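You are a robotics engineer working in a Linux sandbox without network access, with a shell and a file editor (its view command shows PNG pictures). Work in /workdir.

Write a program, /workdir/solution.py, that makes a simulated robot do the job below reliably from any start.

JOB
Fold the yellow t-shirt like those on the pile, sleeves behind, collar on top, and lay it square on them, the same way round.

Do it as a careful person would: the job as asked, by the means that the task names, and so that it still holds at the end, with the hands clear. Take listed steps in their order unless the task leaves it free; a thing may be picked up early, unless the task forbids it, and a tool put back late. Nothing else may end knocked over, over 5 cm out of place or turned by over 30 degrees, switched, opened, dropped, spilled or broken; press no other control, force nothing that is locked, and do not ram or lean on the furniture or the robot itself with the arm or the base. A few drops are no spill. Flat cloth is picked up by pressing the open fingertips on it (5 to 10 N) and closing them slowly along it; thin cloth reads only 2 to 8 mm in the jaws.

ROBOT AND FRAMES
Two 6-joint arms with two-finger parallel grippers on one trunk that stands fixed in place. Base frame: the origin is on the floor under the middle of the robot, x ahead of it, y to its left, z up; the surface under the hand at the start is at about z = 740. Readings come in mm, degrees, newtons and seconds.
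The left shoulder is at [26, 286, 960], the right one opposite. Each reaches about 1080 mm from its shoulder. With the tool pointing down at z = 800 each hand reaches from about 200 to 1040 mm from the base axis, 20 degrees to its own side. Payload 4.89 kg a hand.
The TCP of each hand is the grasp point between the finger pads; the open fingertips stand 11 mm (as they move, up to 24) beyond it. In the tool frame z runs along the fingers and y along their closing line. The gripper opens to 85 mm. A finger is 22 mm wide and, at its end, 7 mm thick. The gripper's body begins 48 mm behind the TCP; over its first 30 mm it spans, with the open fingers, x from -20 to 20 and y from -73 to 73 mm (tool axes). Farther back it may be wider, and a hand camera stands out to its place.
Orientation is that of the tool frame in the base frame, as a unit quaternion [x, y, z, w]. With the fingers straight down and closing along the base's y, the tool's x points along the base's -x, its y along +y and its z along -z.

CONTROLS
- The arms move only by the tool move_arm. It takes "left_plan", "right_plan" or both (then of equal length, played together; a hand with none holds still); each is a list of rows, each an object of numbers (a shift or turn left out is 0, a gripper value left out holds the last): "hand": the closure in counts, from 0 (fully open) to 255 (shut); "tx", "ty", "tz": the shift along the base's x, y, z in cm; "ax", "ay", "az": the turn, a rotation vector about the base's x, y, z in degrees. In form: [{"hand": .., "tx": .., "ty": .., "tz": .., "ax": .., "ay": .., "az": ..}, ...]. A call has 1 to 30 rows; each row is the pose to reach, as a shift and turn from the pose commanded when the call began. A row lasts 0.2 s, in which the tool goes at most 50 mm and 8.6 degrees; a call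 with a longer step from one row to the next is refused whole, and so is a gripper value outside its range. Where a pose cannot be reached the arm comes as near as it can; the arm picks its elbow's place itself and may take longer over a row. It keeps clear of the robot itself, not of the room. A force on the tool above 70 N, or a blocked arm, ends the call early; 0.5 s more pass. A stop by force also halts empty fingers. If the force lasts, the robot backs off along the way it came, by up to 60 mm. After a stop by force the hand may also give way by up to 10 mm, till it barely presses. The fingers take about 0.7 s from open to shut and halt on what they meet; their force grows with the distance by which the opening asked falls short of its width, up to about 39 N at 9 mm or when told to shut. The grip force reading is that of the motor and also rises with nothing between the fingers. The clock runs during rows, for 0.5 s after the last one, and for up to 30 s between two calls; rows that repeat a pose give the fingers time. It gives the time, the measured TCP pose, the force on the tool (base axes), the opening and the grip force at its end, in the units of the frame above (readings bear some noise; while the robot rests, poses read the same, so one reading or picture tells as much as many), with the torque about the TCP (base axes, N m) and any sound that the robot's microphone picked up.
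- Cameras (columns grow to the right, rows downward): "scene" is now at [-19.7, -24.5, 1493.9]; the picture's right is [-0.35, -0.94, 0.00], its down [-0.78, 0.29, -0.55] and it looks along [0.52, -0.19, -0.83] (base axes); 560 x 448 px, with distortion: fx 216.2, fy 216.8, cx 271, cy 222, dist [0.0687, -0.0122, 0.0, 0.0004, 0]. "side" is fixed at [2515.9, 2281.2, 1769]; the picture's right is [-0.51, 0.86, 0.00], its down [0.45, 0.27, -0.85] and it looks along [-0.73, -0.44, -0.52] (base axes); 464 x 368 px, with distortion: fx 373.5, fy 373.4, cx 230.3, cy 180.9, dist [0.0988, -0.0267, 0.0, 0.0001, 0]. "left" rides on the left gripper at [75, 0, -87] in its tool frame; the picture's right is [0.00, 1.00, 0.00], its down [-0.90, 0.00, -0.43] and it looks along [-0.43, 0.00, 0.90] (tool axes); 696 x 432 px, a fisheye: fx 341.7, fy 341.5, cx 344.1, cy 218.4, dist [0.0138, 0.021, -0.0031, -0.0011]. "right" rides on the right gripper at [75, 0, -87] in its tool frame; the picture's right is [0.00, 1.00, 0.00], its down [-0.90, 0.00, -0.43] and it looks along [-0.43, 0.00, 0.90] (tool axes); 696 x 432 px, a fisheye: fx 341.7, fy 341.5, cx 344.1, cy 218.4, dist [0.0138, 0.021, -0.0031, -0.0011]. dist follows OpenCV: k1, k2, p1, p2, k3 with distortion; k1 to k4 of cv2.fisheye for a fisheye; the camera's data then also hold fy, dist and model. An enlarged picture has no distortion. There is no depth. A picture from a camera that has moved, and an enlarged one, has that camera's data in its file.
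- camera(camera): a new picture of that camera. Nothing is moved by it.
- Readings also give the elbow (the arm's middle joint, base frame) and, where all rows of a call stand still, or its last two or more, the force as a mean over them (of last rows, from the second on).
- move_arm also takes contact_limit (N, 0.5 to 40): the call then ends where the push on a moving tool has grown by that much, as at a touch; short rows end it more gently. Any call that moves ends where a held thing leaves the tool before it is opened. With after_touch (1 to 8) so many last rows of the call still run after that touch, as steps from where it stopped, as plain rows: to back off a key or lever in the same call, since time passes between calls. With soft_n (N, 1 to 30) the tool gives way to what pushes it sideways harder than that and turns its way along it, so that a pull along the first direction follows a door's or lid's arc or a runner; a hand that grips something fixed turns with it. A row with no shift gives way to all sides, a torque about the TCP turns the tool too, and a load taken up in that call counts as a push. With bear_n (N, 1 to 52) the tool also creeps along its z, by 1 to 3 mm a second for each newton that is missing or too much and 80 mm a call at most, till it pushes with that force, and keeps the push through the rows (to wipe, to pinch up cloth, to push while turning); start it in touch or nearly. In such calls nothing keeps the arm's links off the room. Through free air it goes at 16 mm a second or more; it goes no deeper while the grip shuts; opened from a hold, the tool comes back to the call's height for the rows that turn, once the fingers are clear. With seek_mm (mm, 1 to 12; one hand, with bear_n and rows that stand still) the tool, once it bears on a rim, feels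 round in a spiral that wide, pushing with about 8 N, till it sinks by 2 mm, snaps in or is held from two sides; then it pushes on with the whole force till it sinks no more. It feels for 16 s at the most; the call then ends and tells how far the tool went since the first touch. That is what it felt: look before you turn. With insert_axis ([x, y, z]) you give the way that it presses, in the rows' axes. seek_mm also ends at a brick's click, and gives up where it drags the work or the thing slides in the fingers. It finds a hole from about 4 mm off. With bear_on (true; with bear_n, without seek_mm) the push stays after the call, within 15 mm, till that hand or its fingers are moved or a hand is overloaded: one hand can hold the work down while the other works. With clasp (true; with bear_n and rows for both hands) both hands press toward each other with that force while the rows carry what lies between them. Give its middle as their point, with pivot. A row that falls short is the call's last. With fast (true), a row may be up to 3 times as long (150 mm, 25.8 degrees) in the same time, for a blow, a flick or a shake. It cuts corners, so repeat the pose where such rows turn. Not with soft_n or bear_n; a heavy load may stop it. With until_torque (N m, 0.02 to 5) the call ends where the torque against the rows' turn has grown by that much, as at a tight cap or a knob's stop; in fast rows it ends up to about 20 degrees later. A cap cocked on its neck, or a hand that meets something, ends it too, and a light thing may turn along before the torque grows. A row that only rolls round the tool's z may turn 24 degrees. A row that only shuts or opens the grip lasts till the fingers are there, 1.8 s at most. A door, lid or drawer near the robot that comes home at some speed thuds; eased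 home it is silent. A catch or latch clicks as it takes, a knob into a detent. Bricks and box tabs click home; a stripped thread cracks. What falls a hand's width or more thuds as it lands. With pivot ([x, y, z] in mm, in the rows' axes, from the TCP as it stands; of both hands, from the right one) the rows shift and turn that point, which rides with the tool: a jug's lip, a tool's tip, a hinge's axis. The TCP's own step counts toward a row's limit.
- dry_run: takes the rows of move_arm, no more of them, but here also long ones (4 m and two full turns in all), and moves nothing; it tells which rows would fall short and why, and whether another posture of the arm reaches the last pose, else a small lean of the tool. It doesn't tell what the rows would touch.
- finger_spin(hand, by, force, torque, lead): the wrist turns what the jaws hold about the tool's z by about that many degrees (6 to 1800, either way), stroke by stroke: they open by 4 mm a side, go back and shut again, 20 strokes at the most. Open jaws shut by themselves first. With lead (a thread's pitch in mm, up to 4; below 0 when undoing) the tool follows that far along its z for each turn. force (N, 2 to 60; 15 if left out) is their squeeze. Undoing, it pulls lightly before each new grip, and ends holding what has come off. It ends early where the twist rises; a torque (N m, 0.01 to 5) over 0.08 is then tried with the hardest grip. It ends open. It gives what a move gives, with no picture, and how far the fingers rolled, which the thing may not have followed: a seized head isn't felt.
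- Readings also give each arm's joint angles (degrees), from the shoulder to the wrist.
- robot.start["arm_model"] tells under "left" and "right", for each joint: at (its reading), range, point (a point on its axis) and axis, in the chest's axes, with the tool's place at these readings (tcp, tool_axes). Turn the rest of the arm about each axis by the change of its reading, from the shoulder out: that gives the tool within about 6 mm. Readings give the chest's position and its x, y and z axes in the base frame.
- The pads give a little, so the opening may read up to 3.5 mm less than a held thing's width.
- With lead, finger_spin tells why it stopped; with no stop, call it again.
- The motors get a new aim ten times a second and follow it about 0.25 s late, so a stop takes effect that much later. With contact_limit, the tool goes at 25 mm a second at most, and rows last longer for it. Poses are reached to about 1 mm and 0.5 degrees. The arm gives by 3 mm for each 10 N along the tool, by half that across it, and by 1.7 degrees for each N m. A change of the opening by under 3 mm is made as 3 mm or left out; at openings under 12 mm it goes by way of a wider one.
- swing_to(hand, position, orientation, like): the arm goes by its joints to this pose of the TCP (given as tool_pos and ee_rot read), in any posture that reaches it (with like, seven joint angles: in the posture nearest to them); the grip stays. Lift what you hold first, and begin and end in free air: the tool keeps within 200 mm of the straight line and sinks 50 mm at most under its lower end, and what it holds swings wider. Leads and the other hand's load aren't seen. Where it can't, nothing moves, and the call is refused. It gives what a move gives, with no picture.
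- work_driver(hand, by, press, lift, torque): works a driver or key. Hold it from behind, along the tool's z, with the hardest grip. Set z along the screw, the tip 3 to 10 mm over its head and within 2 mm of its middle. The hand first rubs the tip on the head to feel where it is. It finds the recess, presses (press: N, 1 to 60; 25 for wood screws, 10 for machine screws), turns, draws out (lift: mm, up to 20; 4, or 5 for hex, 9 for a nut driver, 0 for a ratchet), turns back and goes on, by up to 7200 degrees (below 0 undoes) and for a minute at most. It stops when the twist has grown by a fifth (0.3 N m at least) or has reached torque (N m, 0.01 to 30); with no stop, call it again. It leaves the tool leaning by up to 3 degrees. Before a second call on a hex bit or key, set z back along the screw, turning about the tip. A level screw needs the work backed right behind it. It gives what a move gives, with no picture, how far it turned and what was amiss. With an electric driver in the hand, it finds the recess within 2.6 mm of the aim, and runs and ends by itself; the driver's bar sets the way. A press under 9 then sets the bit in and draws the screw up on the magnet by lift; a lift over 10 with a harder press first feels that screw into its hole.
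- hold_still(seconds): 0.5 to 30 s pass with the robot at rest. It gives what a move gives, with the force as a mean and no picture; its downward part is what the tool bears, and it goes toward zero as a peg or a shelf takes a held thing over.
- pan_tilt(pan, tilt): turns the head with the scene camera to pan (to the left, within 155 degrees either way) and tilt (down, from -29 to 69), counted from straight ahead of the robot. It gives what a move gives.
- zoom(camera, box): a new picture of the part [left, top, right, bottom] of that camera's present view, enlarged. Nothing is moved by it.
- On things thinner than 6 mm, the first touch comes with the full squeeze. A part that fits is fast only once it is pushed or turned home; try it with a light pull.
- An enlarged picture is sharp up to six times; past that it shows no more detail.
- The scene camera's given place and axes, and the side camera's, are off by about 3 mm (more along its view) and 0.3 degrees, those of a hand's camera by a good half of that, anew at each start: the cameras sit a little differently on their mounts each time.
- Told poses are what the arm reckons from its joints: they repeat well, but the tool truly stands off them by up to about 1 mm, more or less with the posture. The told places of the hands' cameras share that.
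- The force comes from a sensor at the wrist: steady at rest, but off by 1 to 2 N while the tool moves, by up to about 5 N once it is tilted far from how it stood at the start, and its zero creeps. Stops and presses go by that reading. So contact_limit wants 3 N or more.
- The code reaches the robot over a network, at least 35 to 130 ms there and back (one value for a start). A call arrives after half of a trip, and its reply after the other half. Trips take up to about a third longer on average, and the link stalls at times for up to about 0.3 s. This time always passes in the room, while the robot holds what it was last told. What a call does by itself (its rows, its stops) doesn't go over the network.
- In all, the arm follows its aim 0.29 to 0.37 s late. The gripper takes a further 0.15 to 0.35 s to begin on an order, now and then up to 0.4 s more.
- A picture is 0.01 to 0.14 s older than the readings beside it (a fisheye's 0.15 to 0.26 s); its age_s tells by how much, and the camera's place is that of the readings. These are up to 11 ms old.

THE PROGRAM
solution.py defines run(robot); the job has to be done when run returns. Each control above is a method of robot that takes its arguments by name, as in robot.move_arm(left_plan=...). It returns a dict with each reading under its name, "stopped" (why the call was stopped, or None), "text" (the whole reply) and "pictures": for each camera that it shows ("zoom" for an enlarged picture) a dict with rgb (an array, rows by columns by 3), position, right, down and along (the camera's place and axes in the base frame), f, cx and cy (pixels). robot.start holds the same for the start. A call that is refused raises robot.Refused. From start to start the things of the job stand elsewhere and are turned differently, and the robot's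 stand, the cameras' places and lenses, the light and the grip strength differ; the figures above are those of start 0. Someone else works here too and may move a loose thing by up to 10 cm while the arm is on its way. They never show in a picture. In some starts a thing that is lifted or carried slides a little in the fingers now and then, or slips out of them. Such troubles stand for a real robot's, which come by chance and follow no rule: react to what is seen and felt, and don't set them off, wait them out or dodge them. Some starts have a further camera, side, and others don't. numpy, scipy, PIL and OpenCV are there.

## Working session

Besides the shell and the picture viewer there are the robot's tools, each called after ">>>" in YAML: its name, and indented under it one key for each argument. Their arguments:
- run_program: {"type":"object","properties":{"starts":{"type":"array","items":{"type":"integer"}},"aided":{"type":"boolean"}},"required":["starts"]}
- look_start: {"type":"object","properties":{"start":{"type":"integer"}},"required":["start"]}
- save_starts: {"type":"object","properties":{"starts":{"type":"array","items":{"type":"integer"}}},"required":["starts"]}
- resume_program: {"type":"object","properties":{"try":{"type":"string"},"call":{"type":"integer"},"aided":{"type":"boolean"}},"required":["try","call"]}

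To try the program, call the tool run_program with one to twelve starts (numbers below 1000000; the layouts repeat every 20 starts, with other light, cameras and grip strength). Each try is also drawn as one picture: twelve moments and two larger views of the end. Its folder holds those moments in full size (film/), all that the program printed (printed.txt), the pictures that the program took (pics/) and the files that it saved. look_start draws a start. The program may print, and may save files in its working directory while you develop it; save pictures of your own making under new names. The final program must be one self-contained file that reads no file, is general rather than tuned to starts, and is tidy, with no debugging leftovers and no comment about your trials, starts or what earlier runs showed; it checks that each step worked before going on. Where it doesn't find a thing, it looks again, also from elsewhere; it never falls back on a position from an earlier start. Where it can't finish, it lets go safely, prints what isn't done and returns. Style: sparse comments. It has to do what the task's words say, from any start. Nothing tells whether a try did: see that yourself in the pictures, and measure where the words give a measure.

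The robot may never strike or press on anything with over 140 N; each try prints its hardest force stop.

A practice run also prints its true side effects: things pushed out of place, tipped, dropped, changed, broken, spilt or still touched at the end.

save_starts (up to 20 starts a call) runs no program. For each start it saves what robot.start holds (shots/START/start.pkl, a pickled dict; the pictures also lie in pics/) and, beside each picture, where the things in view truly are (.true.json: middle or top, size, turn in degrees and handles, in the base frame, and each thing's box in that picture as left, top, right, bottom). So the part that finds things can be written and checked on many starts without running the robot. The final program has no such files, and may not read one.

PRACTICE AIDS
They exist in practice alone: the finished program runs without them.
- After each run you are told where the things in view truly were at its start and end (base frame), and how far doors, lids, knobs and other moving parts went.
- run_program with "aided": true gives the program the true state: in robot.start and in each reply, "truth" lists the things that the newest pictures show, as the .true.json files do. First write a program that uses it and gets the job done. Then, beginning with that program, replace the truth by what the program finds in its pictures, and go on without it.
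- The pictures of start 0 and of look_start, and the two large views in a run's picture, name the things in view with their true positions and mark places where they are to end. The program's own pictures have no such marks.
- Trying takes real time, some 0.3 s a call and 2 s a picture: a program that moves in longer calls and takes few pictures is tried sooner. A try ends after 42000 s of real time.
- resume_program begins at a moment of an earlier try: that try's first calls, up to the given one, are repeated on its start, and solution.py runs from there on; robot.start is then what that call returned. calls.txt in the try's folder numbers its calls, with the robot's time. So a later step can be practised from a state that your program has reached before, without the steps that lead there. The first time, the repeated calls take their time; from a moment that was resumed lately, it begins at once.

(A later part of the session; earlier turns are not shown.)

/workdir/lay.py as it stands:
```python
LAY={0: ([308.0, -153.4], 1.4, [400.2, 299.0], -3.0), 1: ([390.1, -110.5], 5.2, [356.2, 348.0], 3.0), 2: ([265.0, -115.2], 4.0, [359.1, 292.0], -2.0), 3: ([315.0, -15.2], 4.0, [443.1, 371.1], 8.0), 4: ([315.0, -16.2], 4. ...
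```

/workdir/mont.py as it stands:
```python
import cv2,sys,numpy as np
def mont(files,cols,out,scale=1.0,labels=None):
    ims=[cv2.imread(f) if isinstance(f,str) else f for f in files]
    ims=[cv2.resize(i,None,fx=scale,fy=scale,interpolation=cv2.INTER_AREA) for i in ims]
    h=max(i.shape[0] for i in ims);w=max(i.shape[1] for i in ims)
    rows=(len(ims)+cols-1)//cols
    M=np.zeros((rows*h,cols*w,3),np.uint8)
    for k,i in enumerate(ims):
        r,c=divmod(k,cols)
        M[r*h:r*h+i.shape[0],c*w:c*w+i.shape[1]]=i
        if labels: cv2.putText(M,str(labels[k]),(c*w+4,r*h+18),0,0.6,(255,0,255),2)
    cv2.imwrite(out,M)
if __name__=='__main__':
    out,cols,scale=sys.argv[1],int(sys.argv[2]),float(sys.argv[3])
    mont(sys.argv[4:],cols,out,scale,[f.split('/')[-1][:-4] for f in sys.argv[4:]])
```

View /workdir/v/b.png

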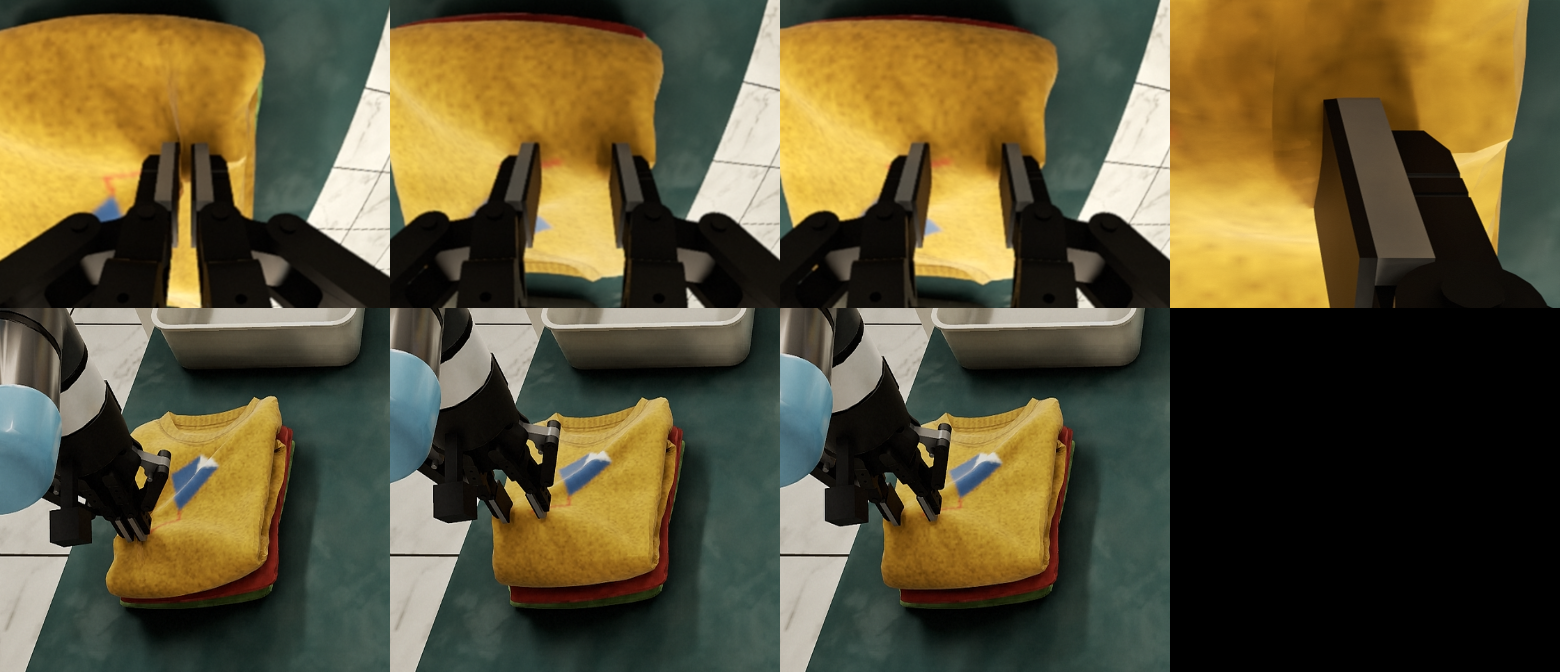

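```bash
cd /workdir && md5sum solution.py final.py final_085.py && wc -l solution.py && cat solution.py
```

```text
a925276f81f0c5fd96f1309f697c9334  solution.py
a925276f81f0c5fd96f1309f697c9334  final.py
a925276f81f0c5fd96f1309f697c9334  final_085.py
937 solution.py
"""Folds a t-shirt that lies back up and lays it, collar up, on the pile beside it.

Both sides are folded in, then the hem is folded up to the collar. The packet is taken
by the corners of that fold, laid down toward the robot, which turns it over, and patted flat.
"""
from contextlib import suppress

import cv2
import numpy as np
from scipy.spatial import cKDTree
from scipy.spatial.transform import Rotation as Rot

HANDS = ("left", "right")
SIDE = {"left": 1, "right": -1}
TABLE = 740.0
FIELD = ((120, -700), (1050, 750))
TIP = 24.0  # fingertips beyond the TCP, jaws nearly shut
Z = np.array([0.0, 0.0, 1.0])
DOWN = Rot.from_quat([0, 1, 0, 0])
VIEWS = ((0, 330), (0, 560), (25, 560), (-25, 560))  # head pan, parked hands' distance aside

CUFF_PLACE = 0.56  # along the cuff, from its outer corner
CUFF_LEAN = 53
CUFF_YAW = 10
CUFF_SHORT = 14
CUFF_HEIGHT = 17
STROKE_HEIGHTS = 18, 25
SIDE_SLACK = 0.65
SIDE_INSET = 4
CROSS_INSET = 2
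HEM_TAPER = 8
CORNER_INSET = 22
SPARE_REACH = 8
HEM_BITE = 32
FOLD_BITE = 26  # short of the sleeves, which would hold one layer askew
TOW_HEIGHT, TOW_SLACK = 85, 22
FULL_GRIP = 5, 8  # opening and force with every ply of the packet in the jaws
TAIL_DRAG = -10
PATS = ((45, 0), (10, 0), (-25, 0), (-60, 0), (30, 38), (30, -38), (-20, -40), (-20, 40),
        (-60, 35), (-60, -35), (68, 56), (68, -56))  # from the packet's middle


class Trouble(Exception):
    """The job can't go on."""


class Missed(Trouble):
    """The step may be tried again after a new look."""


class Unclear(Missed):
    """A picture doesn't show what was looked for."""


class Stopped(Trouble):
    """A move ended early."""


class Short(Stopped):
    """An arm couldn't follow its path."""


# ---------------------------------------------------------------- geometry

def unit(v):
    return np.asarray(v, float) / np.linalg.norm(v)


def turn(axis, degrees):
    return Rot.from_rotvec(unit(axis) * degrees, degrees=True)


def upright(closing, like):
    """Fingers down, closing along `closing`, the tool's y on the side of `like`."""
    y = unit(closing) * np.sign(np.dot(closing, like))
    return Rot.from_matrix(np.column_stack([np.cross(y, -Z), y, -Z]))


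def pose(tip, rot, width):
    return np.asarray(tip, float) - rot.apply([0, 0, TIP]), rot, width


class Frame:
    """Axes on the table: u at `angle` from the base's x, v to the left of it."""

    def __init__(self, origin, angle):
        self.origin = np.array([origin[0], origin[1], TABLE])
        self.angle = (angle + 180) % 360 - 180
        self.u = turn(Z, angle).apply([1, 0, 0])
        self.v = np.cross(Z, self.u)

    def at(self, u, v, height=0.0):
        return self.origin + u * self.u + v * self.v + height * Z

    def moved(self, u, v, angle=0.0):
        return Frame(self.at(u, v), self.angle + angle)

    def local(self, points):
        return (np.asarray(points)[..., :2] - self.origin[:2]) @ np.array([self.u[:2], self.v[:2]]).T

    def world(self, uv):
        return self.origin[:2] + np.asarray(uv) @ np.array([self.u[:2], self.v[:2]])


# ---------------------------------------------------------------- pictures

def project(pic, points):
    d = np.asarray(points, float) - pic["position"]
    x, y, z = d @ pic["right"], d @ pic["down"], d @ pic["along"]
    k = pic.get("dist")
    if pic.get("model") == "fisheye":
        r = np.hypot(x, y) + 1e-9
        t = np.arctan2(r, z)
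        g = t * (1 + k[0] * t**2 + k[1] * t**4 + k[2] * t**6 + k[3] * t**8) / r
        a, b, seen = x * g, y * g, t < 1.05
    else:
        a, b = x / np.maximum(z, 1), y / np.maximum(z, 1)
        r2 = a * a + b * b
        seen = (z > 1) & (r2 < 3.2)
        if k is not None and len(k) == 5:
            g = 1 + k[0] * r2 + k[1] * r2**2 + k[4] * r2**3
            a, b = (a * g + 2 * k[2] * a * b + k[3] * (r2 + 2 * a * a),
                    b * g + 2 * k[3] * a * b + k[2] * (r2 + 2 * b * b))
    return (np.where(seen, pic["cx"] + pic["f"] * a, -1e4),
            np.where(seen, pic["cy"] + pic.get("fy", pic["f"]) * b, -1e4))


def sample(pic, points):
    col, row = project(pic, points)
    smooth = cv2.GaussianBlur(np.ascontiguousarray(pic["rgb"]), (0, 0), 0.7)
    return cv2.remap(smooth, col.astype(np.float32), row.astype(np.float32), cv2.INTER_LINEAR)


def coloured(rgb, colour):
    r, g, b = cv2.split(rgb.astype(np.float32))
    hue = (g - b) / np.maximum(r - b, 1)
    if colour == "yellow":
        return (r > 45) & (b < 0.62 * r) & (hue > 0.42) & (g < 1.06 * r)
    return (r > 45) & (b < 0.68 * r) & (hue < 0.35) & (g < 0.68 * r)


class Plan:
    """A picture redrawn as seen from above on the level z, at 1 mm a pixel."""

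    def __init__(self, pic, z, low, high):
        self.low = np.floor(low[:2])
        x, y = np.meshgrid(np.arange(self.low[0], high[0]), np.arange(self.low[1], high[1]))
        self.rgb = sample(pic, np.stack([x, y, np.full_like(x, z)], -1))

    def cells(self, points):
        cell = np.rint(points[..., :2] - self.low).astype(int)
        return cell[..., 1], cell[..., 0]

    def outline(self, colour):
        mask = cv2.morphologyEx(coloured(self.rgb, colour).astype(np.uint8), cv2.MORPH_OPEN, np.ones((3, 3)))
        mask = cv2.morphologyEx(mask, cv2.MORPH_CLOSE, np.ones((5, 5)))
        found = cv2.findContours(mask, cv2.RETR_EXTERNAL, cv2.CHAIN_APPROX_NONE)[0]
        best = max(found, key=cv2.contourArea, default=None)
        if best is None or cv2.contourArea(best) < 12000:
            raise Unclear(f"no {colour} shirt in view")
        return best[:, 0] + self.low

    def strays(self, colour, outline, margin):
        """The area by which the cloth that lay within the outline now goes more than `margin` beyond it."""
        known = np.zeros(self.rgb.shape[:2], np.uint8)
        corners = [np.rint(outline - self.low).astype(np.int32)]
        cv2.fillPoly(known, corners, 1)
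        cv2.polylines(known, corners, True, 1, 2 * margin)
        known = known > 0
        cloth = coloured(self.rgb, colour) & (self.rgb[..., 0] > 110)
        if not np.any(cloth & known):
            return 0
        paleness = self.rgb[..., 2] / (self.rgb[..., 0] + 1.0)
        cloth &= paleness < np.median(paleness[cloth & known]) + 0.13
        parts = cv2.connectedComponents(cv2.morphologyEx(cloth.astype(np.uint8), cv2.MORPH_OPEN, np.ones((7, 7))))[1]
        return int(np.sum(np.isin(parts, parts[known & (parts > 0)]) & ~known))


# ---------------------------------------------------------------- shapes

def centroid(outline):
    m = cv2.moments(outline.astype(np.float32))
    return np.array([m["m10"], m["m01"]]) / m["m00"]


def fit_line(along, across):
    """across = slope * along + offset, with stray points left out."""
    if len(along) < 30:
        raise Unclear("an edge is too short")
    keep = np.ones(len(along), bool)
    for _ in range(4):
        line = np.polyfit(along[keep], across[keep], 1)
        miss = np.abs(across - np.polyval(line, along))
        keep = miss < max(1.5, 2.5 * np.median(miss))
    return line


def register(model, outline, frame):
    """Moves `frame` so that its points `model` lie on the outline; also gives the share that fits."""
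    tree = cKDTree(outline)
    for reach in np.geomspace(80, 5, 40):
        dist, near = tree.query(frame.world(model))
        use = dist <= max(reach, np.percentile(dist, 40))
        a, b = model[use], outline[near[use]]
        h = (a - a.mean(0)).T @ (b - b.mean(0))
        angle = np.degrees(np.arctan2(h[0, 1] - h[1, 0], h[0, 0] + h[1, 1]))
        frame = Frame(b.mean(0) - Frame((0, 0), angle).world(a.mean(0)), angle)
    return frame, np.mean(tree.query(frame.world(model))[0] < 6)


class Shirt:
    """The shirt lying open: u runs from the collar's tips to the hem."""

    def __init__(self, outline):
        middle, tree = centroid(outline), cKDTree(outline)

        def lopsided(angle):
            f = Frame(middle, angle)
            return np.mean(tree.query(f.world(f.local(outline[::4]) * [1, -1]))[0])

        angle = min(np.arange(-90, 90, 2.0), key=lopsided)
        angle = min(angle + np.arange(-2, 2, 0.1), key=lopsided)
        if lopsided(angle) > 4:
            raise Unclear("the shirt doesn't show whole and flat")
        uv = Frame(middle, angle).local(outline)
        if uv[np.argmax(np.abs(uv[:, 1])), 0] > 0:
            angle, uv = angle + 180, -uv
        self.frame = Frame(middle, angle).moved(uv[:, 0].min(), 0)
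        self.outline = outline
        self.edge = uv = self.frame.local(outline)
        u, v = uv[:, 0], np.abs(uv[:, 1])
        self.length = np.percentile(u, 90)
        self.half = np.median(v[(u > 0.6 * self.length) & (u < 0.9 * self.length)])
        corners = []
        for side in (1, -1):
            sleeve = uv[side * uv[:, 1] > self.half + 15] * [1, side]
            if len(sleeve) < 20:
                raise Unclear("the sleeves aren't spread out")
            corners.append([sleeve[np.argmax(sleeve @ [-0.25, 1])], sleeve[np.argmax(sleeve @ [1, 0.25])]])
        self.cuff = np.mean(corners, 0)


class Packet:
    """Folded cloth: u runs along its middle, from its straight end to the collar."""

    def __init__(self, outline, angle=None):
        middle, (a, b), slant = cv2.minAreaRect(outline.astype(np.float32))
        if angle is None:
            angle = slant if a > b else slant + 90
            if Frame(middle, angle).local(centroid(outline))[0] > 0:
                angle += 180
        f = Frame(middle, angle)
        for _ in range(3):
            u, v = f.local(outline).T
            mid = (u > u.min() + 0.12 * np.ptp(u)) & (u < u.min() + 0.83 * np.ptp(u))
            left, right = (fit_line(u[k], v[k]) for k in (mid & (v > v.mean()), mid & (v < v.mean())))
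            slope, offset = (left + right) / 2
            start = np.median(u[(np.abs(v - offset) < 55) & (u < u.mean())])
            f = f.moved(start, offset + slope * start, np.degrees(np.arctan(slope)))
        self.frame, self.outline = f, outline
        self.length = f.local(outline)[:, 0].max()
        self.width = np.polyval(left - right, self.length / 2)
        self.fill = cv2.contourArea(outline.astype(np.float32)) / (a * b)

    @property
    def middle(self):
        return self.frame.at(self.length / 2, 0)

    def ledge(self):
        """How far a lower layer shows beside the top one, as a step in the outline's sides."""
        u, v = self.frame.local(self.outline).T
        places = np.arange(0.4 * self.length, self.length - 42, 2)
        sides = np.array([[np.max(side * v[np.abs(u - x) < 2]) for x in places] for side in (1, -1)])
        return np.max(sides[:, :-6] - sides[:, 6:])


# ---------------------------------------------------------------- arms

def counts(width):
    return int(round(np.clip(255 * (1 - width / 85), 0, 255)))


def row_to(goal, position, rot):
    p, r, width = goal
    step = np.r_[(p - position) / 10, (r * rot.inv()).as_rotvec(degrees=True)]
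    row = dict(zip(("tx", "ty", "tz", "ax", "ay", "az"), step.round(3).tolist()))
    return row if width is None else dict(row, hand=counts(width))


class Arms:
    """Plays paths of (TCP position, orientation, opening) and keeps the last readings."""

    def __init__(self, robot):
        self.robot = robot
        self.state = robot.start
        self.settled = False

    def note(self, reply):
        if "left_tool_pos" in reply:
            self.state = reply
        return reply

    def pos(self, hand):
        return np.array(self.state[hand + "_tool_pos"], float)

    def rot(self, hand):
        return Rot.from_quat(self.state[hand + "_ee_rot"])

    def holding(self, width=0, force=0):
        return [h for h in HANDS
                if max(width, 0.8) < self.state[h + "_grip_width"] < 20 and self.state[h + "_gripper_force"] >= force]

    def plans(self, paths):
        return {h + "_plan": [row_to(goal, self.pos(h), self.rot(h)) for goal in path] for h, path in paths.items()}

    def divide(self, paths, step):
        at = {h: (self.pos(h), self.rot(h)) for h in paths}
        fine = {h: [] for h in paths}
        for goals in zip(*paths.values()):
            goal = dict(zip(paths, goals))
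            shift = {h: goal[h][0] - at[h][0] for h in paths}
            spin = {h: (goal[h][1] * at[h][1].inv()).as_rotvec(degrees=True) for h in paths}
            n = int(np.ceil(max(max(np.linalg.norm(shift[h]) / step, np.linalg.norm(spin[h]) / 8.2, 1)
                                for h in paths)))
            for h in paths:
                fine[h] += [(at[h][0] + shift[h] * t, Rot.from_rotvec(spin[h] * t, degrees=True) * at[h][1],
                             goal[h][2]) for t in np.arange(1, n + 1) / n]
            at = goal
        return fine

    def reaches(self, paths):
        return "every row is in reach" in self.robot.dry_run(**self.plans(paths))["text"]

    def hand_for(self, path, hands):
        return next((h for h in hands if self.reaches({h: path})), None)

    def play(self, paths, step=46):
        fine = self.divide(paths, step)
        for i in range(0, max(map(len, fine.values())), 30):
            part = {h: path[i:i + 30] for h, path in fine.items()}
            reply = self.note(self.robot.move_arm(**self.plans(part)))
            self.settled = False
            if reply["stopped"]:
                raise Stopped(reply["stopped"])
            short = max(np.linalg.norm(self.pos(h) - path[-1][0]) for h, path in part.items())
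            if short > 15:
                raise Short(f"a move ended {short:.0f} mm short")

    def row_reached(self, paths):
        return min(int(np.argmin([np.linalg.norm(p[0] - self.pos(h)) for p in path])) for h, path in paths.items())

    def travel(self, paths):
        """Goes through free air; where the arms would meet, one goes before the other."""
        if len(paths) > 1 and not self.reaches(paths):
            first = next((h for h in paths if self.reaches({h: paths[h]})), None)
            if first:
                self.play({first: paths[first]})
                paths = {h: path for h, path in paths.items() if h != first}
        self.play(paths)

    def withdraw(self, paths):
        """Draws opening hands off the work, as far as their reach allows."""
        with suppress(Short):
            self.play(paths)

    def settle(self):
        """Pictures are older than their readings, so the arms must have been at rest for a while."""
        if not self.settled:
            self.note(self.robot.hold_still(seconds=0.5))
            self.settled = True

    def haul(self, paths, step=46):
        """Plays paths with cloth in the jaws. Gives the row at which a hand lost it, else None."""
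        before = self.holding()
        try:
            self.play(paths, step)
        except Stopped:
            if self.holding() == before:
                raise
< truncated lines 385-645 >
...me.moved(u.min(), (collar.min() + collar.max()) / 2)
            frame, share = max((register(model, outline, f) for f in guesses), key=lambda fit: fit[1])
            if share < 0.45:
                raise Unclear("the shirt has lost its shape")
            self.frame = frame
            return outline

        return self.eyes.find("yellow", 3 if open_side else 5, read)

    def find_packet(self, height):
        def read(outline):
            packet = Packet(outline, self.frame.angle + 180)
            if packet.fill < 0.7:
                raise Unclear("the folded shirt has lost its shape")
            return packet

        packet = self.eyes.find("yellow", height, read)
        self.frame = packet.frame.moved(packet.length, 0, 180)
        return packet

    # handling cloth

    def pinch(self, grips, outline, wanted=(0, 0)):
        """Pinches again, and deeper, where the jaws are empty or read less than is wanted."""
        arms = self.arms
        arms.travel({h: [g.above(100), g.above(58)] for h, g in grips.items()})
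        if Plan(self.eyes.head(), TABLE + 5, *FIELD).strays("yellow", outline, 14) > 1200:
            raise Missed("the shirt has been moved")
        for least in (wanted, wanted, (0, 0)):
            for h, g in grips.items():
                g.edge += self.eyes.edge_offset(h, g) * g.normal
            arms.play({h: [g.above(z) for z in (35, 12, 2)] for h, g in grips.items()})
            arms.bear({h: [{"tz": 0.0}] * 3 for h in grips})
            arms.bear({h: g.closing_rows() for h, g in grips.items()})
            grips = {h: g for h, g in grips.items() if h not in arms.holding(*least)}
            if not grips:
                return
            for g in grips.values():
                g.bite += 4
            arms.play({h: [*[(arms.pos(h) + 5 * Z, arms.rot(h), 30)] * 4, g.above(58), g.above(58)]
                       for h, g in grips.items()})
        raise Missed("the fingers didn't catch the cloth")

    def in_reach(self, paths, away):
        """Whether the paths can be followed, with room to spare for letting go at their end."""
        return self.arms.reaches({h: p + way_out(*p[-1][:2], 1.5 * away)[-3::2] for h, p in paths.items()})

    def carry(self, options, away, undo_rows=0):
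        """Follows the first paths that are in reach, or from where they end short the next, and lets go."""
        row = 0
        for paths in options:
            rest = {h: p[row:] for h, p in paths.items()}
            if self.in_reach(rest, away):
                try:
                    self.haul_or_undo(rest, undo_rows - row)
                except Short:
                    row = self.arms.row_reached(paths)
                else:
                    return self.release(paths, away)
        raise Trouble("a move with the cloth is out of the arms' reach")

    def release(self, hands, away):
        arms = self.arms
        back, up = ({h: way_out(arms.pos(h), arms.rot(h), d) for h in hands} for d in (away, 0 * away))
        arms.withdraw(back if arms.reaches(back) else up)

    def haul_or_undo(self, paths, rows):
        """Where a hand loses the cloth within the first `rows` rows, the other lays it back."""
        row = self.arms.haul(paths)
        if row is None:
            return
        if row < rows:
            self.arms.haul_on({h: p[row::-1] for h, p in paths.items()})
            raise Missed("the cloth slipped from the fingers")
        self.arms.haul_on({h: p[row:] for h, p in paths.items()})

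    # the sides

    def side_grips(self, f, side):
        shirt = self.shirt
        hem_hand, cuff_hand = HANDS[::side]
        cuff = shirt.cuff[1] - shirt.cuff[0]
        u, v = shirt.cuff[0] + CUFF_PLACE * cuff
        normal = cuff[0] * side * f.v - cuff[1] * f.u
        return {hem_hand: Grip(f.at(shirt.length - 30, side * shirt.half), side * f.v, upright(f.v, f.v)),
                cuff_hand: Grip(f.at(u, side * v), normal, upright(normal, f.v))}

    def room_needed(self, side):
        """How far the shirt has to go toward the other side for both hands to get at this one."""
        for shift in range(0, 165, 15):
            grips = self.side_grips(self.frame.moved(0, side * (12 - shift)), side)
            gap = min(np.linalg.norm(self.pile.outline - g.edge[:2], axis=1).min() for g in grips.values())
            if gap > 42 and self.arms.reaches({h: [g.above(100), g.above(0)] for h, g in grips.items()}):
                break
        return shift

    def fold_first_side(self):
        self.shirt = self.eyes.find("yellow", 3, Shirt)
        self.frame = self.shirt.frame
        if abs(self.frame.angle) > 50 or abs(self.pile.frame.angle) > 50:
            raise Trouble("the shirt or the pile lies the wrong way round for these arms")
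        room = {side: self.room_needed(side) for side in (-1, 1)}
        side = -1 if room[-1] == 0 else 1
        tow = room[-side] + 10 if room[-side] else 0
        self.fold_side(side, self.shirt.outline, self.side_line, CUFF_HEIGHT, tow)
        return side

    def fold_second_side(self, side, first_line):
        outline = self.locate(side)
        line = self.side_line + np.clip((first_line - self.side_line) / 2, -5, 8)
        self.fold_side(side, outline, line, CUFF_HEIGHT + 4)

    def fold_side(self, side, outline, line, height, tow=0):
        """Folds the side and its sleeve in; before that it may tow the whole shirt by them."""
        hem_hand, cuff_hand = HANDS[::side]
        out = side * self.frame.v
        grips = self.side_grips(self.frame, side)
        self.pinch(grips, outline)
        if tow:
            steps = ((-4, 25), (-TOW_SLACK, TOW_HEIGHT), (tow - TOW_SLACK, TOW_HEIGHT))
            self.arms.haul_on({h: [pose(g.held + out * s + Z * z, g.rot, 0) for s, z in steps]
                               for h, g in grips.items()}, 24)
            self.frame = self.frame.moved(0, side * tow)
            for g in grips.values():
                g.edge += out * tow
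        line, begin = self.frame.at(0, side * line), 3 if tow else 0
        options = ({hem_hand: fold_path(grips[hem_hand], line, out, 14, SIDE_SLACK, 13, -HEM_TAPER,
                                        roll=-side * roll)[begin:],
                    cuff_hand: fold_path(grips[cuff_hand], line, out, 14, SIDE_SLACK, height, CUFF_SHORT,
                                         CUFF_LEAN * share, side * CUFF_YAW)[begin:]}
                   for share in (1, 0.75, 0.5, 0) for roll in (0, 15, 30))
        self.carry(options, -out)

    def check_side(self, side, open_side):
        """Gives the place of the side's fold; a part that stayed outside is folded in first."""
        outline = self.locate(open_side)
        f = self.frame
        u, v = (f.local(outline) * [1, side]).T
        if v.max() < self.side_line + 38:
            return np.median(v[(v > 0) & (u > 0.2 * u.max()) & (u < 0.9 * u.max())])
        place = np.clip(u[np.argmax(v)], 45, u.max() - 28)
        out = side * f.v
        grip = Grip(f.at(place, side * v[np.abs(u - place) < 3].max()), out, upright(f.v, f.v))
        hand = self.arms.hand_for([grip.above(100), grip.above(0)], HANDS[::side])
        if hand is None:
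            raise Trouble("a part that sticks out is out of reach")
        self.pinch({hand: grip}, outline)
        line = f.at(0, side * self.side_line)
        options = ({hand: fold_path(grip, line, out, 12, SIDE_SLACK, CUFF_HEIGHT, lean=lean)} for lean in (30, 0))
        self.carry(options, -out)
        raise Missed("a part of the side stayed outside")

    def smooth_sleeve(self, side, height):
        """Where the folded sleeve shows deep shadows, strokes it toward the cuff's outer corner."""
        f, aside = self.frame, side * (self.side_line - 30)
        outer, inner = self.shirt.cuff[:, 0]
        u, v = np.meshgrid(outer + np.arange(46), side * np.arange(-28, 8))
        green = sample(self.eyes.close, f.at(u[..., None], v[..., None], height - 7))[..., 1]
        dark, usual, bright = np.percentile(cv2.GaussianBlur(green, (0, 0), 1.5), [2, 50, 98])
        if bright - dark < 0.3 * usual:
            return
        start, end = f.at(inner - 50, aside, height), f.at(outer - 25, -aside, height)
        rot = upright(end - start, f.v)
        above = [pose(start + 100 * Z, rot, 0)]
        stroke = [pose(p, rot, 0) for p in (start, start, end, end + 100 * Z)]
        if hand := self.arms.hand_for(above + stroke, HANDS[::-side]):
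            self.arms.play({hand: above})
            self.arms.play({hand: stroke}, 25)

    # the cross fold

    def corner_grips(self, packet, bite, thick):
        """Grips for the far corners; near the end of their reach the wrists stay nearer to the shoulders."""
        f, spread = self.frame, self.side_line - CORNER_INSET
        for step, splay in ((thick, 10), (0, 10), (0, 20)):
            grips = {h: Grip(f.at(packet.length, SIDE[h] * spread), f.u, corner_rot(f, h, splay), bite, thick, step)
                     for h in HANDS}
            if all(self.arms.reaches({h: [(p + SPARE_REACH * f.u, rot, 0) for p, rot, _ in (g.above(100), g.at(0, 0))]})
                   for h, g in grips.items()):
                break
        return grips

    def fold_across(self):
        strip = self.find_packet(5)
        if strip.length < self.pile.length + 50:
            return
        f = self.frame
        grips = self.corner_grips(strip, HEM_BITE, 4)
        self.pinch(grips, strip.outline)
        line = f.at(self.pile.length - CROSS_INSET, 0)
        options = ({h: fold_path(g, line, f.u, 20, 0.25, 20, 16, lean) for h, g in grips.items()}
                   for lean in (40, 28, 16, 0))
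        self.carry(options, -f.u, 14)
        if self.find_packet(9).length > self.pile.length + 50:
            raise Missed("the cross fold didn't stay")

    # onto the pile

    def both_hands(self, stations):
        """Paths that hold the packet's fold at each (frame, u, height, lean)."""
        spread = self.side_line - CORNER_INSET + 1
        return {h: [pose(f.at(u, SIDE[h] * spread, height), turn(f.v, -lean) * corner_rot(f, h), 0)
                    for f, u, height, lean in stations] for h in HANDS}

    def follow_pile(self, pic):
        """Takes up a move of the pile, as seen by the head while the hands are full."""
        pile = self.pile
        plan = Plan(pic, TABLE + self.pile_height - 8, pile.middle - 290, pile.middle + 290)
        if plan.strays("red", pile.outline, 18) < 900:
            return
        seen = plan.outline("red")
        model = pile.frame.local(pile.outline)
        guess = Frame(pile.frame.origin[:2] + centroid(seen) - centroid(pile.outline), pile.frame.angle)
        frame, share = register(model[::3], seen, guess)
        if share < 0.4:
            raise Unclear("the pile has been moved out of view")
        pile.frame, pile.outline = frame, frame.world(model)

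    def stack(self):
        self.measure_pile()
        packet = self.find_packet(9)
        f = self.frame
        self.pinch(self.corner_grips(packet, FOLD_BITE, 7), packet.outline, FULL_GRIP)

        hang = packet.length - FOLD_BITE
        clear = hang + self.pile_height + 35
        lift = [(f, hang * (1 - 0.8 * t), hang * t + 25 * min(1, 3 * t), 0) for t in np.arange(1, 9) / 8]
        lift = self.both_hands([(f, hang, 12, 0), *lift, (f, 0.2 * hang, clear, 0)])
        self.haul_or_undo(lift, 10)
        try:
            self.arms.settle()
            pic = self.eyes.head()
            self.follow_pile(pic)
            skew = hanging_skew(pic, f.moved(0.2 * hang, 0), clear)
            end = self.pile.frame.moved((self.pile.length - packet.length) / 2 + FOLD_BITE + 1, 0, -0.5 * skew)
            over, ways_down = self.way_to_pile(end, hang, clear)
        except Trouble:
            self.arms.haul_on({h: p[::-1] for h, p in lift.items()})
            raise
        self.arms.haul_on(over, 30)
        self.carry(ways_down, -end.u)

    def way_to_pile(self, end, hang, clear):
        """Brings the packet over the pile's far edge, and from there down toward the robot."""
        far, top = hang + TAIL_DRAG, self.pile_height
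        for pitch in (55, 45, 35, 65, 25):
            over = self.both_hands([(end, far - 50, clear, pitch), (end, far, hang + top + 15, pitch)])
            ways_down = [self.both_hands([(end, far * (1 - t), top + hang * (1 - t) + 22 * t,
                                           pitch + (lean - pitch) * t) for t in np.linspace(0, 1, 15)])
                         for lean in range(30, -31, -10)]
            if self.arms.reaches(over) and any(self.in_reach({h: over[h] + down[h] for h in HANDS}, -end.u)
                                               for down in ways_down):
                return over, ways_down
        raise Trouble("the pile is out of the arms' reach")

    def packet_on_pile(self):
        middle = self.pile.middle
        plan = Plan(self.eyes.from_above(middle), TABLE + self.pile_height + 16, middle - 230, middle + 230)
        return Packet(plan.outline("yellow"), self.pile.frame.angle)

    def pat_flat(self):
        """Presses straight down, since a stroke would drag the top layer along."""
        packet = self.packet_on_pile()
        if np.linalg.norm(packet.middle - self.pile.middle) > 40:
            raise Trouble("the shirt lies off the pile")
        f = packet.frame.moved(packet.length / 2, 0)
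        rot = upright(f.v, f.v)
        for u, v in PATS:
            high, near, low = (pose(f.at(u, v, self.pile_height + z), rot, 40) for z in (60, 32, 16))
            self.arms.play({"left": [high, high, near, low]})
            self.arms.bear({"left": [{"tz": 0.0}] * 6}, 5)
            self.arms.play({"left": [near, high]})

    def check_result(self):
        pile, packet = self.pile, self.packet_on_pile()
        ours, theirs = pile.frame.local(packet.outline), pile.frame.local(pile.outline)
        gaps = np.r_[theirs.min(0) - ours.min(0), ours.max(0) - theirs.max(0)]
        twist = packet.frame.angle - pile.frame.angle
        print(f"The shirt measures {packet.length:.0f} x {packet.width:.0f} mm, the pile {pile.length:.0f} x "
              f"{pile.width:.0f} mm; edges within {np.abs(gaps).max():.0f} mm, turned by {twist:.0f} degrees.")
        if max(abs(packet.length - pile.length), abs(packet.width - pile.width)) > 25:
            raise Trouble("the shirt isn't the size of the others")
        if np.abs(gaps).max() > 25 or abs(twist) > 10:
            raise Trouble("the shirt lies off the pile's edges")
        if packet.ledge() > 15:
            raise Trouble(f"a layer sticks out by {packet.ledge():.0f} mm")


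def run(robot):
    job = Job(robot)
    try:
        job.work()
    except (Trouble, robot.Refused) as reason:
        print(f"Stopped: {reason}. Not done: {', '.join(job.to_do) or 'parking the hands'}.")
        try:
            job.let_go()
        except (Trouble, robot.Refused) as reason:
            print(f"The hands couldn't be cleared: {reason}.")
```

```bash
cd /workdir && sed -n 380,650p solution.py
```

```text
        return None if self.holding() == before else self.row_reached(paths)

    def haul_on(self, paths, step=46):
        """The same, but goes on to the end with whatever is still held."""
        while (row := self.haul(paths, step)) is not None:
            paths = {h: path[row:] for h, path in paths.items()}

    def bear(self, rows, force=7):
        self.note(self.robot.move_arm(**{h + "_plan": r for h, r in rows.items()}, bear_n=force))

    def park(self, aside=VIEWS[0][1]):
        places = {h: np.array([600.0, SIDE[h] * aside, 1010.0]) for h in HANDS}
        if paths := {h: [(p, DOWN, None)] for h, p in places.items() if np.linalg.norm(self.pos(h) - p) > 5}:
            self.travel(paths)


# ---------------------------------------------------------------- eyes

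class Eyes:
    def __init__(self, robot, arms):
        self.robot, self.arms = robot, arms
        self.pan = self.close = None
        self.head_error = np.zeros(3)

    def corrected(self, pic):
        return dict(pic, position=pic["position"] + self.head_error)

    def head(self):
        return self.corrected(self.arms.note(self.robot.camera(camera="scene"))["pictures"]["scene"])

    def hand(self, hand):
        """The hand camera's picture, with the fingers' part blacked out."""
        self.arms.settle()
        pic = dict(self.arms.note(self.robot.camera(camera=hand))["pictures"][hand])
        pic["rgb"] = pic["rgb"].copy()
        pic["rgb"][int(pic["cy"]) + 28:] = 0
        return pic

    def from_above(self, point):
        self.arms.play({"left": [(np.array([point[0] + 15, point[1], TABLE + 345]), DOWN, 85)]})
        return self.hand("left")

    def outline(self, colour, z):
        wide = self.head()
        rough = Plan(wide, z, *FIELD).outline(colour)
        low, high = rough.min(0) - 35, rough.max(0) + 35
        col, row = project(wide, [[x, y, z] for x in (low[0], high[0]) for y in (low[1], high[1])])
        rows, cols = wide["rgb"].shape[:2]
        box = np.clip([col.min(), row.min(), col.max(), row.max()], 0, [cols, rows, cols, rows])
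        self.close = self.corrected(self.robot.zoom(camera="scene", box=[int(b) for b in box])["pictures"]["zoom"])
        return Plan(self.close, z, low, high).outline(colour)

    def find(self, colour, height, read):
        """Looks in one way after another, till `read` makes sense of the outline."""
        for pan, aside in VIEWS:
            self.arms.park(aside)
            if pan != self.pan:
                self.arms.note(self.robot.pan_tilt(pan=pan, tilt=52))
                self.pan = pan
            try:
                return read(self.outline(colour, TABLE + height))
            except Unclear as reason:
                last = reason
        raise last

    def calibrate(self, shirt):
        """Corrects the head camera's place by a hand camera's view of the same outline."""
        f, outline = shirt.frame, shirt.outline
        hand = "left" if f.origin[1] > -20 else "right"
        self.arms.play({hand: [(f.at(125, 0, 400), upright(f.v, [0, 1, 0]), None)]})
        plan = Plan(self.hand(hand), TABLE + 3, outline.min(0) - 130, outline.max(0) + 130)
        seen = plan.outline("yellow")
        blind = cv2.dilate((plan.rgb.max(2) == 0).astype(np.uint8), np.ones((15, 15)))
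        seen = seen[blind[plan.cells(seen)] == 0]
        scale, shift, tree = 1.0, np.zeros(2), cKDTree(outline)
        for _ in range(80):
            miss, near = tree.query((seen - shift) / scale)
            a, b = outline[near] - outline[near].mean(0), seen - seen.mean(0)
            scale = np.sum(a * b) / np.sum(a * a)
            shift = seen.mean(0) - scale * outline[near].mean(0)
        eye = self.head()["position"]
        error = np.r_[eye[:2] * scale + shift, TABLE + (eye[2] - TABLE) * scale] - eye
        if np.linalg.norm(error) > 30 or np.median(miss) > 3:
            raise Missed("the head's and the hand's view of the shirt don't agree")
        self.head_error += error

    def pile(self):
        """The pile's top shirt and the height of its top, from two views of the left hand."""
        middle = self.find("red", 30, centroid)
        views = [self.from_above(middle + [0, side]) for side in (70, -70)]

        def outlines(z):
            return [Plan(pic, z, middle - 230, middle + 230).outline("red") for pic in views]

        levels = TABLE + np.array([20, 50])
        apart = [np.subtract(*map(centroid, outlines(z)))[1] for z in levels]
        z = levels[0] - apart[0] * np.ptp(levels) / (apart[1] - apart[0])
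        if not TABLE + 5 < z < TABLE + 120:
            raise Missed("the two views of the pile don't agree")
        other, pile = map(Packet, outlines(z))
        if pile.fill < 0.8 or np.abs(pile.frame.local(other.frame.origin)).max() > 10:
            raise Missed("the pile doesn't show whole")
        return pile, z + 7 - TABLE

    def edge_offset(self, hand, grip):
        """How far the cloth's edge under the hand lies beyond where it was expected."""
        plan = Plan(self.hand(hand), TABLE + grip.thick, grip.edge - 70, grip.edge + 70)
        cloth = coloured(plan.rgb, "yellow")
        toward_camera = grip.rot.apply([1, 0, 0])
        steps = np.arange(-25, 26)
        found = []
        for aside in range(-6, 13, 2):
            on = cloth[plan.cells(grip.edge + aside * toward_camera + np.outer(steps, grip.normal))]
            if on[:4].all() and not on[-4:].any():
                found.append(steps[on].max())
        if len(found) < 5:
            raise Missed("the cloth's edge isn't under the hand")
        return np.median(found)


def hanging_skew(pic, frame, height):
    """The angle in degrees by which the packet, held at `height` over `frame`, hangs to the left."""
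    v, drop = np.meshgrid(np.arange(-150.0, 151), [120.0, 135, 150])
    cloth = coloured(sample(pic, frame.at(12, v[..., None], height - drop[..., None])), "yellow")
    middles = [(v[0, on].min() + v[0, on].max()) / 2 for on in cloth if on.sum() > 120]
    return np.degrees(np.clip(np.median(middles), -14, 14) / 135) if middles else 0.0


# ---------------------------------------------------------------- grips and paths

class Grip:
    """A pinch at an edge: one finger `bite` inside it, the other on the table beside it."""

    def __init__(self, edge, normal, rot, bite=28, thick=2, step=0):
        self.edge, self.normal, self.rot = np.array(edge, float), unit(normal), rot
        self.bite, self.thick, self.step = bite, thick, step

    @property
    def width(self):
        return self.bite + 12.5

    @property
    def held(self):
        return self.edge - self.bite * self.normal

    def at(self, width, height):
        """The inner finger over its place; the hand leans to keep the outer one `step` lower."""
        lean = turn(np.cross(Z, self.normal), np.degrees(np.arcsin(self.step / (max(width, 12) + 7))))
        low_corner = 11 * abs(self.rot.apply([1, 0, 0])[2])
        middle = self.held + lean.apply(self.normal) * max(width, 4) / 2
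        return pose(middle + Z * (height + self.thick + low_corner), lean * self.rot, width)

    def above(self, height):
        return self.at(self.width, height)

    def closing_rows(self):
        """Shuts slowly, with the inner finger kept where it is."""
        widths = [*np.linspace(self.width, 13, 5)[1:], 0, 0, 0]
        return [row_to(self.at(width, 0), *self.above(0)[:2]) for width in widths]


def corner_rot(frame, hand, splay=10):
    """For two hands side by side: closing along u, wrists and cameras leaning apart."""
    return turn(frame.u, -SIDE[hand] * splay) * upright(frame.u, SIDE[hand] * frame.u)


def fold_path(grip, line, out, rows, slack, height, short=0, lean=0, yaw=0, roll=0):
    """Carries the pinched cloth in a low arch over a line, to `short` before its mirror image."""
    reach = (grip.held - line) @ out
    foot = grip.held - reach * out
    path = []
    for t in np.arange(1, rows + 1) / rows:
        s = 1 - 2 * t
        rise = reach * (np.hypot(1, slack) - np.hypot(s, slack)) + height * min(1, 4 * t)
        rot = turn(out, roll * t) * turn(Z, yaw * t) * grip.rot
        rot = turn(np.cross(out, Z), lean * max(0, (t - 0.3) / 0.7)) * rot
        path.append(pose(foot + out * (reach * s + short * t) + Z * rise, rot, 0))
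    return path


def way_out(p, rot, away):
    """Opens with the lower finger kept still, waits for the fingers and draws back from under the cloth."""
    y, back = rot.apply([0, 1, 0]), rot.apply([0, 0, -1])
    p = p + 14 * y * y[2]
    flat = away * (8 + 28 * max(0, back @ away))
    steps = [(0, 1, 28)] * 5 + [(0.3, 3, 28), (0.65, 9, 28), (1, 22, 28), (1, 60, 45), (1, 100, 55)]
    return [(p + flat * s + Z * z, rot, width) for s, z, width in steps]


# ---------------------------------------------------------------- the job

class Job:
    def __init__(self, robot):
        self.arms = Arms(robot)
        self.eyes = Eyes(robot, self.arms)
        self.pile, self.pile_height = None, 0
        self.shirt = self.frame = None
        self.to_do = ["folding the sides in", "folding the shirt across", "laying it square on the pile"]

    def work(self):
        self.attempt(self.survey)
        self.attempt(self.measure_pile)
        side = self.attempt(self.fold_first_side)
        first_line = self.attempt(self.check_side, side, -side)
        self.smooth_sleeve(side, STROKE_HEIGHTS[0])
        self.attempt(self.fold_second_side, -side, first_line)
        self.attempt(self.check_side, -side, 0)
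        self.smooth_sleeve(-side, STROKE_HEIGHTS[1])
        self.to_do.pop(0)
        self.attempt(self.fold_across)
        self.to_do.pop(0)
        self.attempt(self.stack)
        self.arms.park()
        self.pat_flat()
        self.check_result()
        self.to_do.pop(0)
        self.arms.park()

    def attempt(self, step, *args):
        for tries_left in (3, 2, 1, 0):
            try:
                return step(*args)
            except Missed as reason:
                if not tries_left:
                    raise
                print(f"Trying again: {reason}.")
                self.let_go()

    def let_go(self):
        """Sets down what is held, opens the hands and parks them."""
        arms = self.arms
        if held := arms.holding():
            drop = min(arms.pos(h)[2] for h in held) - (TABLE + self.pile_height + 50)
            if drop > 0:
                arms.play({h: [(arms.pos(h) - drop * Z, arms.rot(h), 0)] for h in held}, 30)
        if low := [h for h in HANDS if arms.pos(h)[2] < TABLE + 160]:
            steps = ((8, None), (8, 45), (8, 45), (110, 55))
            arms.withdraw({h: [(arms.pos(h) + z * Z, arms.rot(h), w) for z, w in steps] for h in low})
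        arms.park()

    # looking

    def survey(self):
        self.eyes.calibrate(self.eyes.find("yellow", 3, Shirt))

    def measure_pile(self):
        self.pile, self.pile_height = self.eyes.pile()

    @property
    def side_line(self):
        return self.pile.width / 2 - SIDE_INSET

    def locate(self, open_side):
        """Finds the partly folded shirt by its collar, its hem and the side still open, if any."""
        edge = self.shirt.edge
        model = edge[(np.abs(edge[:, 1]) < 60) | (open_side * edge[:, 1] > 0)][::3]

        def read(outline):
            u, v = self.frame.local(outline).T
            collar = v[u < u.min() + 25]
            guesses = self.frame, self.frame.moved(u.min(), (collar.min() + collar.max()) / 2)
            frame, share = max((register(model, outline, f) for f in guesses), key=lambda fit: fit[1])
            if share < 0.45:
                raise Unclear("the shirt has lost its shape")
            self.frame = frame
            return outline

        return self.eyes.find("yellow", 3 if open_side else 5, read)

    def find_packet(self, height):
        def read(outline):
```

```bash
cd /workdir && ls; ls runs 2>/dev/null | tail -30; cat m5.py; cat m14.py; cat w5.py
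```

```text
__pycache__
arm.py
core.py
dev.py
dry1.py
dry2.py
e1.py
e2.py
e3.py
e4.py
e5.py
fake.py
final.py
final_014.py
final_015.py
final_027.py
final_032.py
final_043.py
final_055.py
final_063.py
final_070.py
final_072.py
final_079.py
final_080.py
final_081.py
final_085.py
grip.txt
ids.py
job.py
job_007.py
job_009.py
lay.py
lib.py
m1.py
m10.py
m11.py
m12.py
m13.py
m14.py
m15.py
m16.py
m17.py
m18.py
m19.py
m2.py
m20.py
m21.py
m22.py
m23.py
m3.py
m4.py
m5.py
m6.py
m7.py
m8.py
m9.py
mk2.py
mkcross.py
mkdev.py
mkend.py
mkexp.py
mkfrom.py
mkinj.py
mklog.py
mkpeek.py
mkread.py
mksnag.py
mksq.py
mkstack.py
mktruth.py
mkvar.py
mock.py
mont.py
pics
probe.py
replay.py
runs
shots
show.py
sol_010.py
solution.py
start0
t1.py
t10.py
t11.py
t12.py
t13.py
t14.py
t2.py
t3.py
t4.py
t5.py
t6.py
t7.py
t8.py
t9.py
v
var.py
w1.py
w2.py
w3.py
w4.py
w5.py
w6.py
w7.py
x1.py
x2.py
y1.py
y2.py
y3.py
y4.py
y5.py
zs.py
083_start628311
083_start733312
083_start841113
083_start905514
083_start96616
084_start96601
084_start96605
084_start96609
084_start96613
084_start96616
084_start96636
084_start96656
084_start96676
085_start107015
085_start118016
085_start129017
085_start130013
085_start141009
085_start152011
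085_start41000
085_start52002
085_start63003
085_start74004
085_start85006
085_start96008
086_start74004
087_start74004
088_start74004
089_start74004
090_start74004
"""final top view with the true pile box, and the head's views after each fold"""
import sys,glob,json
from final import *
from mont import mont
from lay import LAY
def load(p):
    d=json.load(open(p)); d={k:(np.array(v) if k in('position','right','down','along') else v) for k,v in d.items()}
    d['rgb']=cv2.imread(p[:-5]+'.png')[...,::-1].copy(); return d
def pics(run,s,cam): return [p for p in sorted(glob.glob(f'runs/{run}_start{s}/pics/*_{cam}.json')) if '/000_' not in p]
def ortho(pic,f,z,u0,u1,half):
    V,U=np.meshgrid(np.arange(half,-half,-1.),np.arange(u1,u0,-1.))
    return np.ascontiguousarray(sample(pic,f.at(U[...,None],V[...,None],z-740))[...,::-1])
if __name__=='__main__':
  run=sys.argv[1]; A=[];L=[]
  for s in sys.argv[2].split(','):
    f=Frame(*LAY[int(s)%20][2:]); im=ortho(load(pics(run,s,'left')[-1]),f,798,-30,260,125)
    cv2.rectangle(im,(125-95,260-229),(125+94,260),(255,0,0),1); A.append(im);L.append(s)
  mont(A,6,'v/a.png',1,L)
"""how far the lower layer shows beside the top one, by the dark line between them"""
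from m5 import *
def shown(pic,f,draw=False):
    im=ortho(pic,f,797,-30,260,150); m=coloured(im[...,::-1],'yellow').astype('u1')
    m=cv2.morphologyEx(m,cv2.MORPH_OPEN,np.ones((3,3))); m=cv2.morphologyEx(m,cv2.MORPH_CLOSE,np.ones((5,5)))
    c=max(cv2.findContours(m,0,1)[0],key=cv2.contourArea); m=cv2.fillPoly(np.zeros_like(m),[c],1)>0
    g=cv2.GaussianBlur(im[...,1].astype('f4'),(0,0),0.8,sigmaY=3); res=[]; pts=[]
    top=260-np.nonzero(m.any(1))[0].min()
    for sg in (1,-1):
        d={}
        for u in range(100,top-22):
            row=g[260-u][::sg]; on=np.nonzero(m[260-u][::sg])[0]
            if len(on)<130: continue
            e=on[0]; best=(0,0)
            for k in range(e+4,e+34):
                dep=min(row[max(e+1,k-7):k].max(),row[k+1:k+7].max())/row[k]-1
                if dep>best[0]: best=(dep,k-e)
            d[u]=best[1]+1 if best[0]>0.045 else 0
            if d[u]: pts.append((e+d[u] if sg>0 else 299-e-d[u],260-u))
        v=np.array(list(d.values())); w=np.lib.stride_tricks.sliding_window_view(v,17)
        us=np.array(list(d))[8:-8]; med=np.median(w,1); run=np.array([np.mean(v[max(0,i-25):i+17]>0) for i in range(len(med))])
        res.append(int(np.max(med*(run>0.7))))
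    if draw:
        for x,y in pts[::3]: im[y,x]=(255,0,0)
        return res,im[:,25:-25]
    return res
if __name__=='__main__':
    A=[];L=[]
    for run in sys.argv[1:]:
        for d in sorted(glob.glob(f'runs/{run}_start*')):
            s=d.split('start')[1]; r,im=shown(load(pics(run,s,'left')[-1]),Frame(*LAY[int(s)%20][2:]),True)
            A.append(im);L.append(f'{s} {r[0]}|{r[1]}')
    print(*L,sep=', '); mont(A,8,'v/a.png',0.9,L)
"""packet on the table, hanging view and result: python3 w5.py RUN:a,b ..."""
from m5 import *
rows=[]
for run,ss in [a.split(':') for a in sys.argv[1:]]:
  for s in ss.split(','):
    ok=[]
    for z in map(load,pics(run,s,'zoom')):
        if np.hypot(*z['position'][:2])>300: continue
        try: o=Plan(z,746,*FIELD).outline('yellow'); ok.append((z,o,cv2.contourArea(o.astype('f4')),np.ptp(o,axis=0)))
        except Unclear: pass
    z,o,_,_=[x for x in ok if x[3][0]<300 and x[2]>30000][-1]
    pk=Packet(o,180+LAY[int(s)%20][1]); g=pk.frame.moved(pk.length,0,180)
    a=ortho(z,g,752,-25,265,125)
    sc=load(pics(run,s,'scene')[-1]); c,r=project(sc,g.at(200,0,170)); c,r=int(c),int(r)
    b=cv2.resize(np.ascontiguousarray(sc['rgb'][r-58:r+58,c-50:c+50,::-1]),(250,290),interpolation=cv2.INTER_CUBIC)
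    e=ortho(load(pics(run,s,'left')[-1]),Frame(*LAY[int(s)%20][2:]),798,-30,260,125)
    col=np.vstack([a,b,e]); cv2.putText(col,s,(4,18),0,0.6,(255,0,255),2); rows.append(col)
cv2.imwrite('v/b.png',np.hstack(rows))
```

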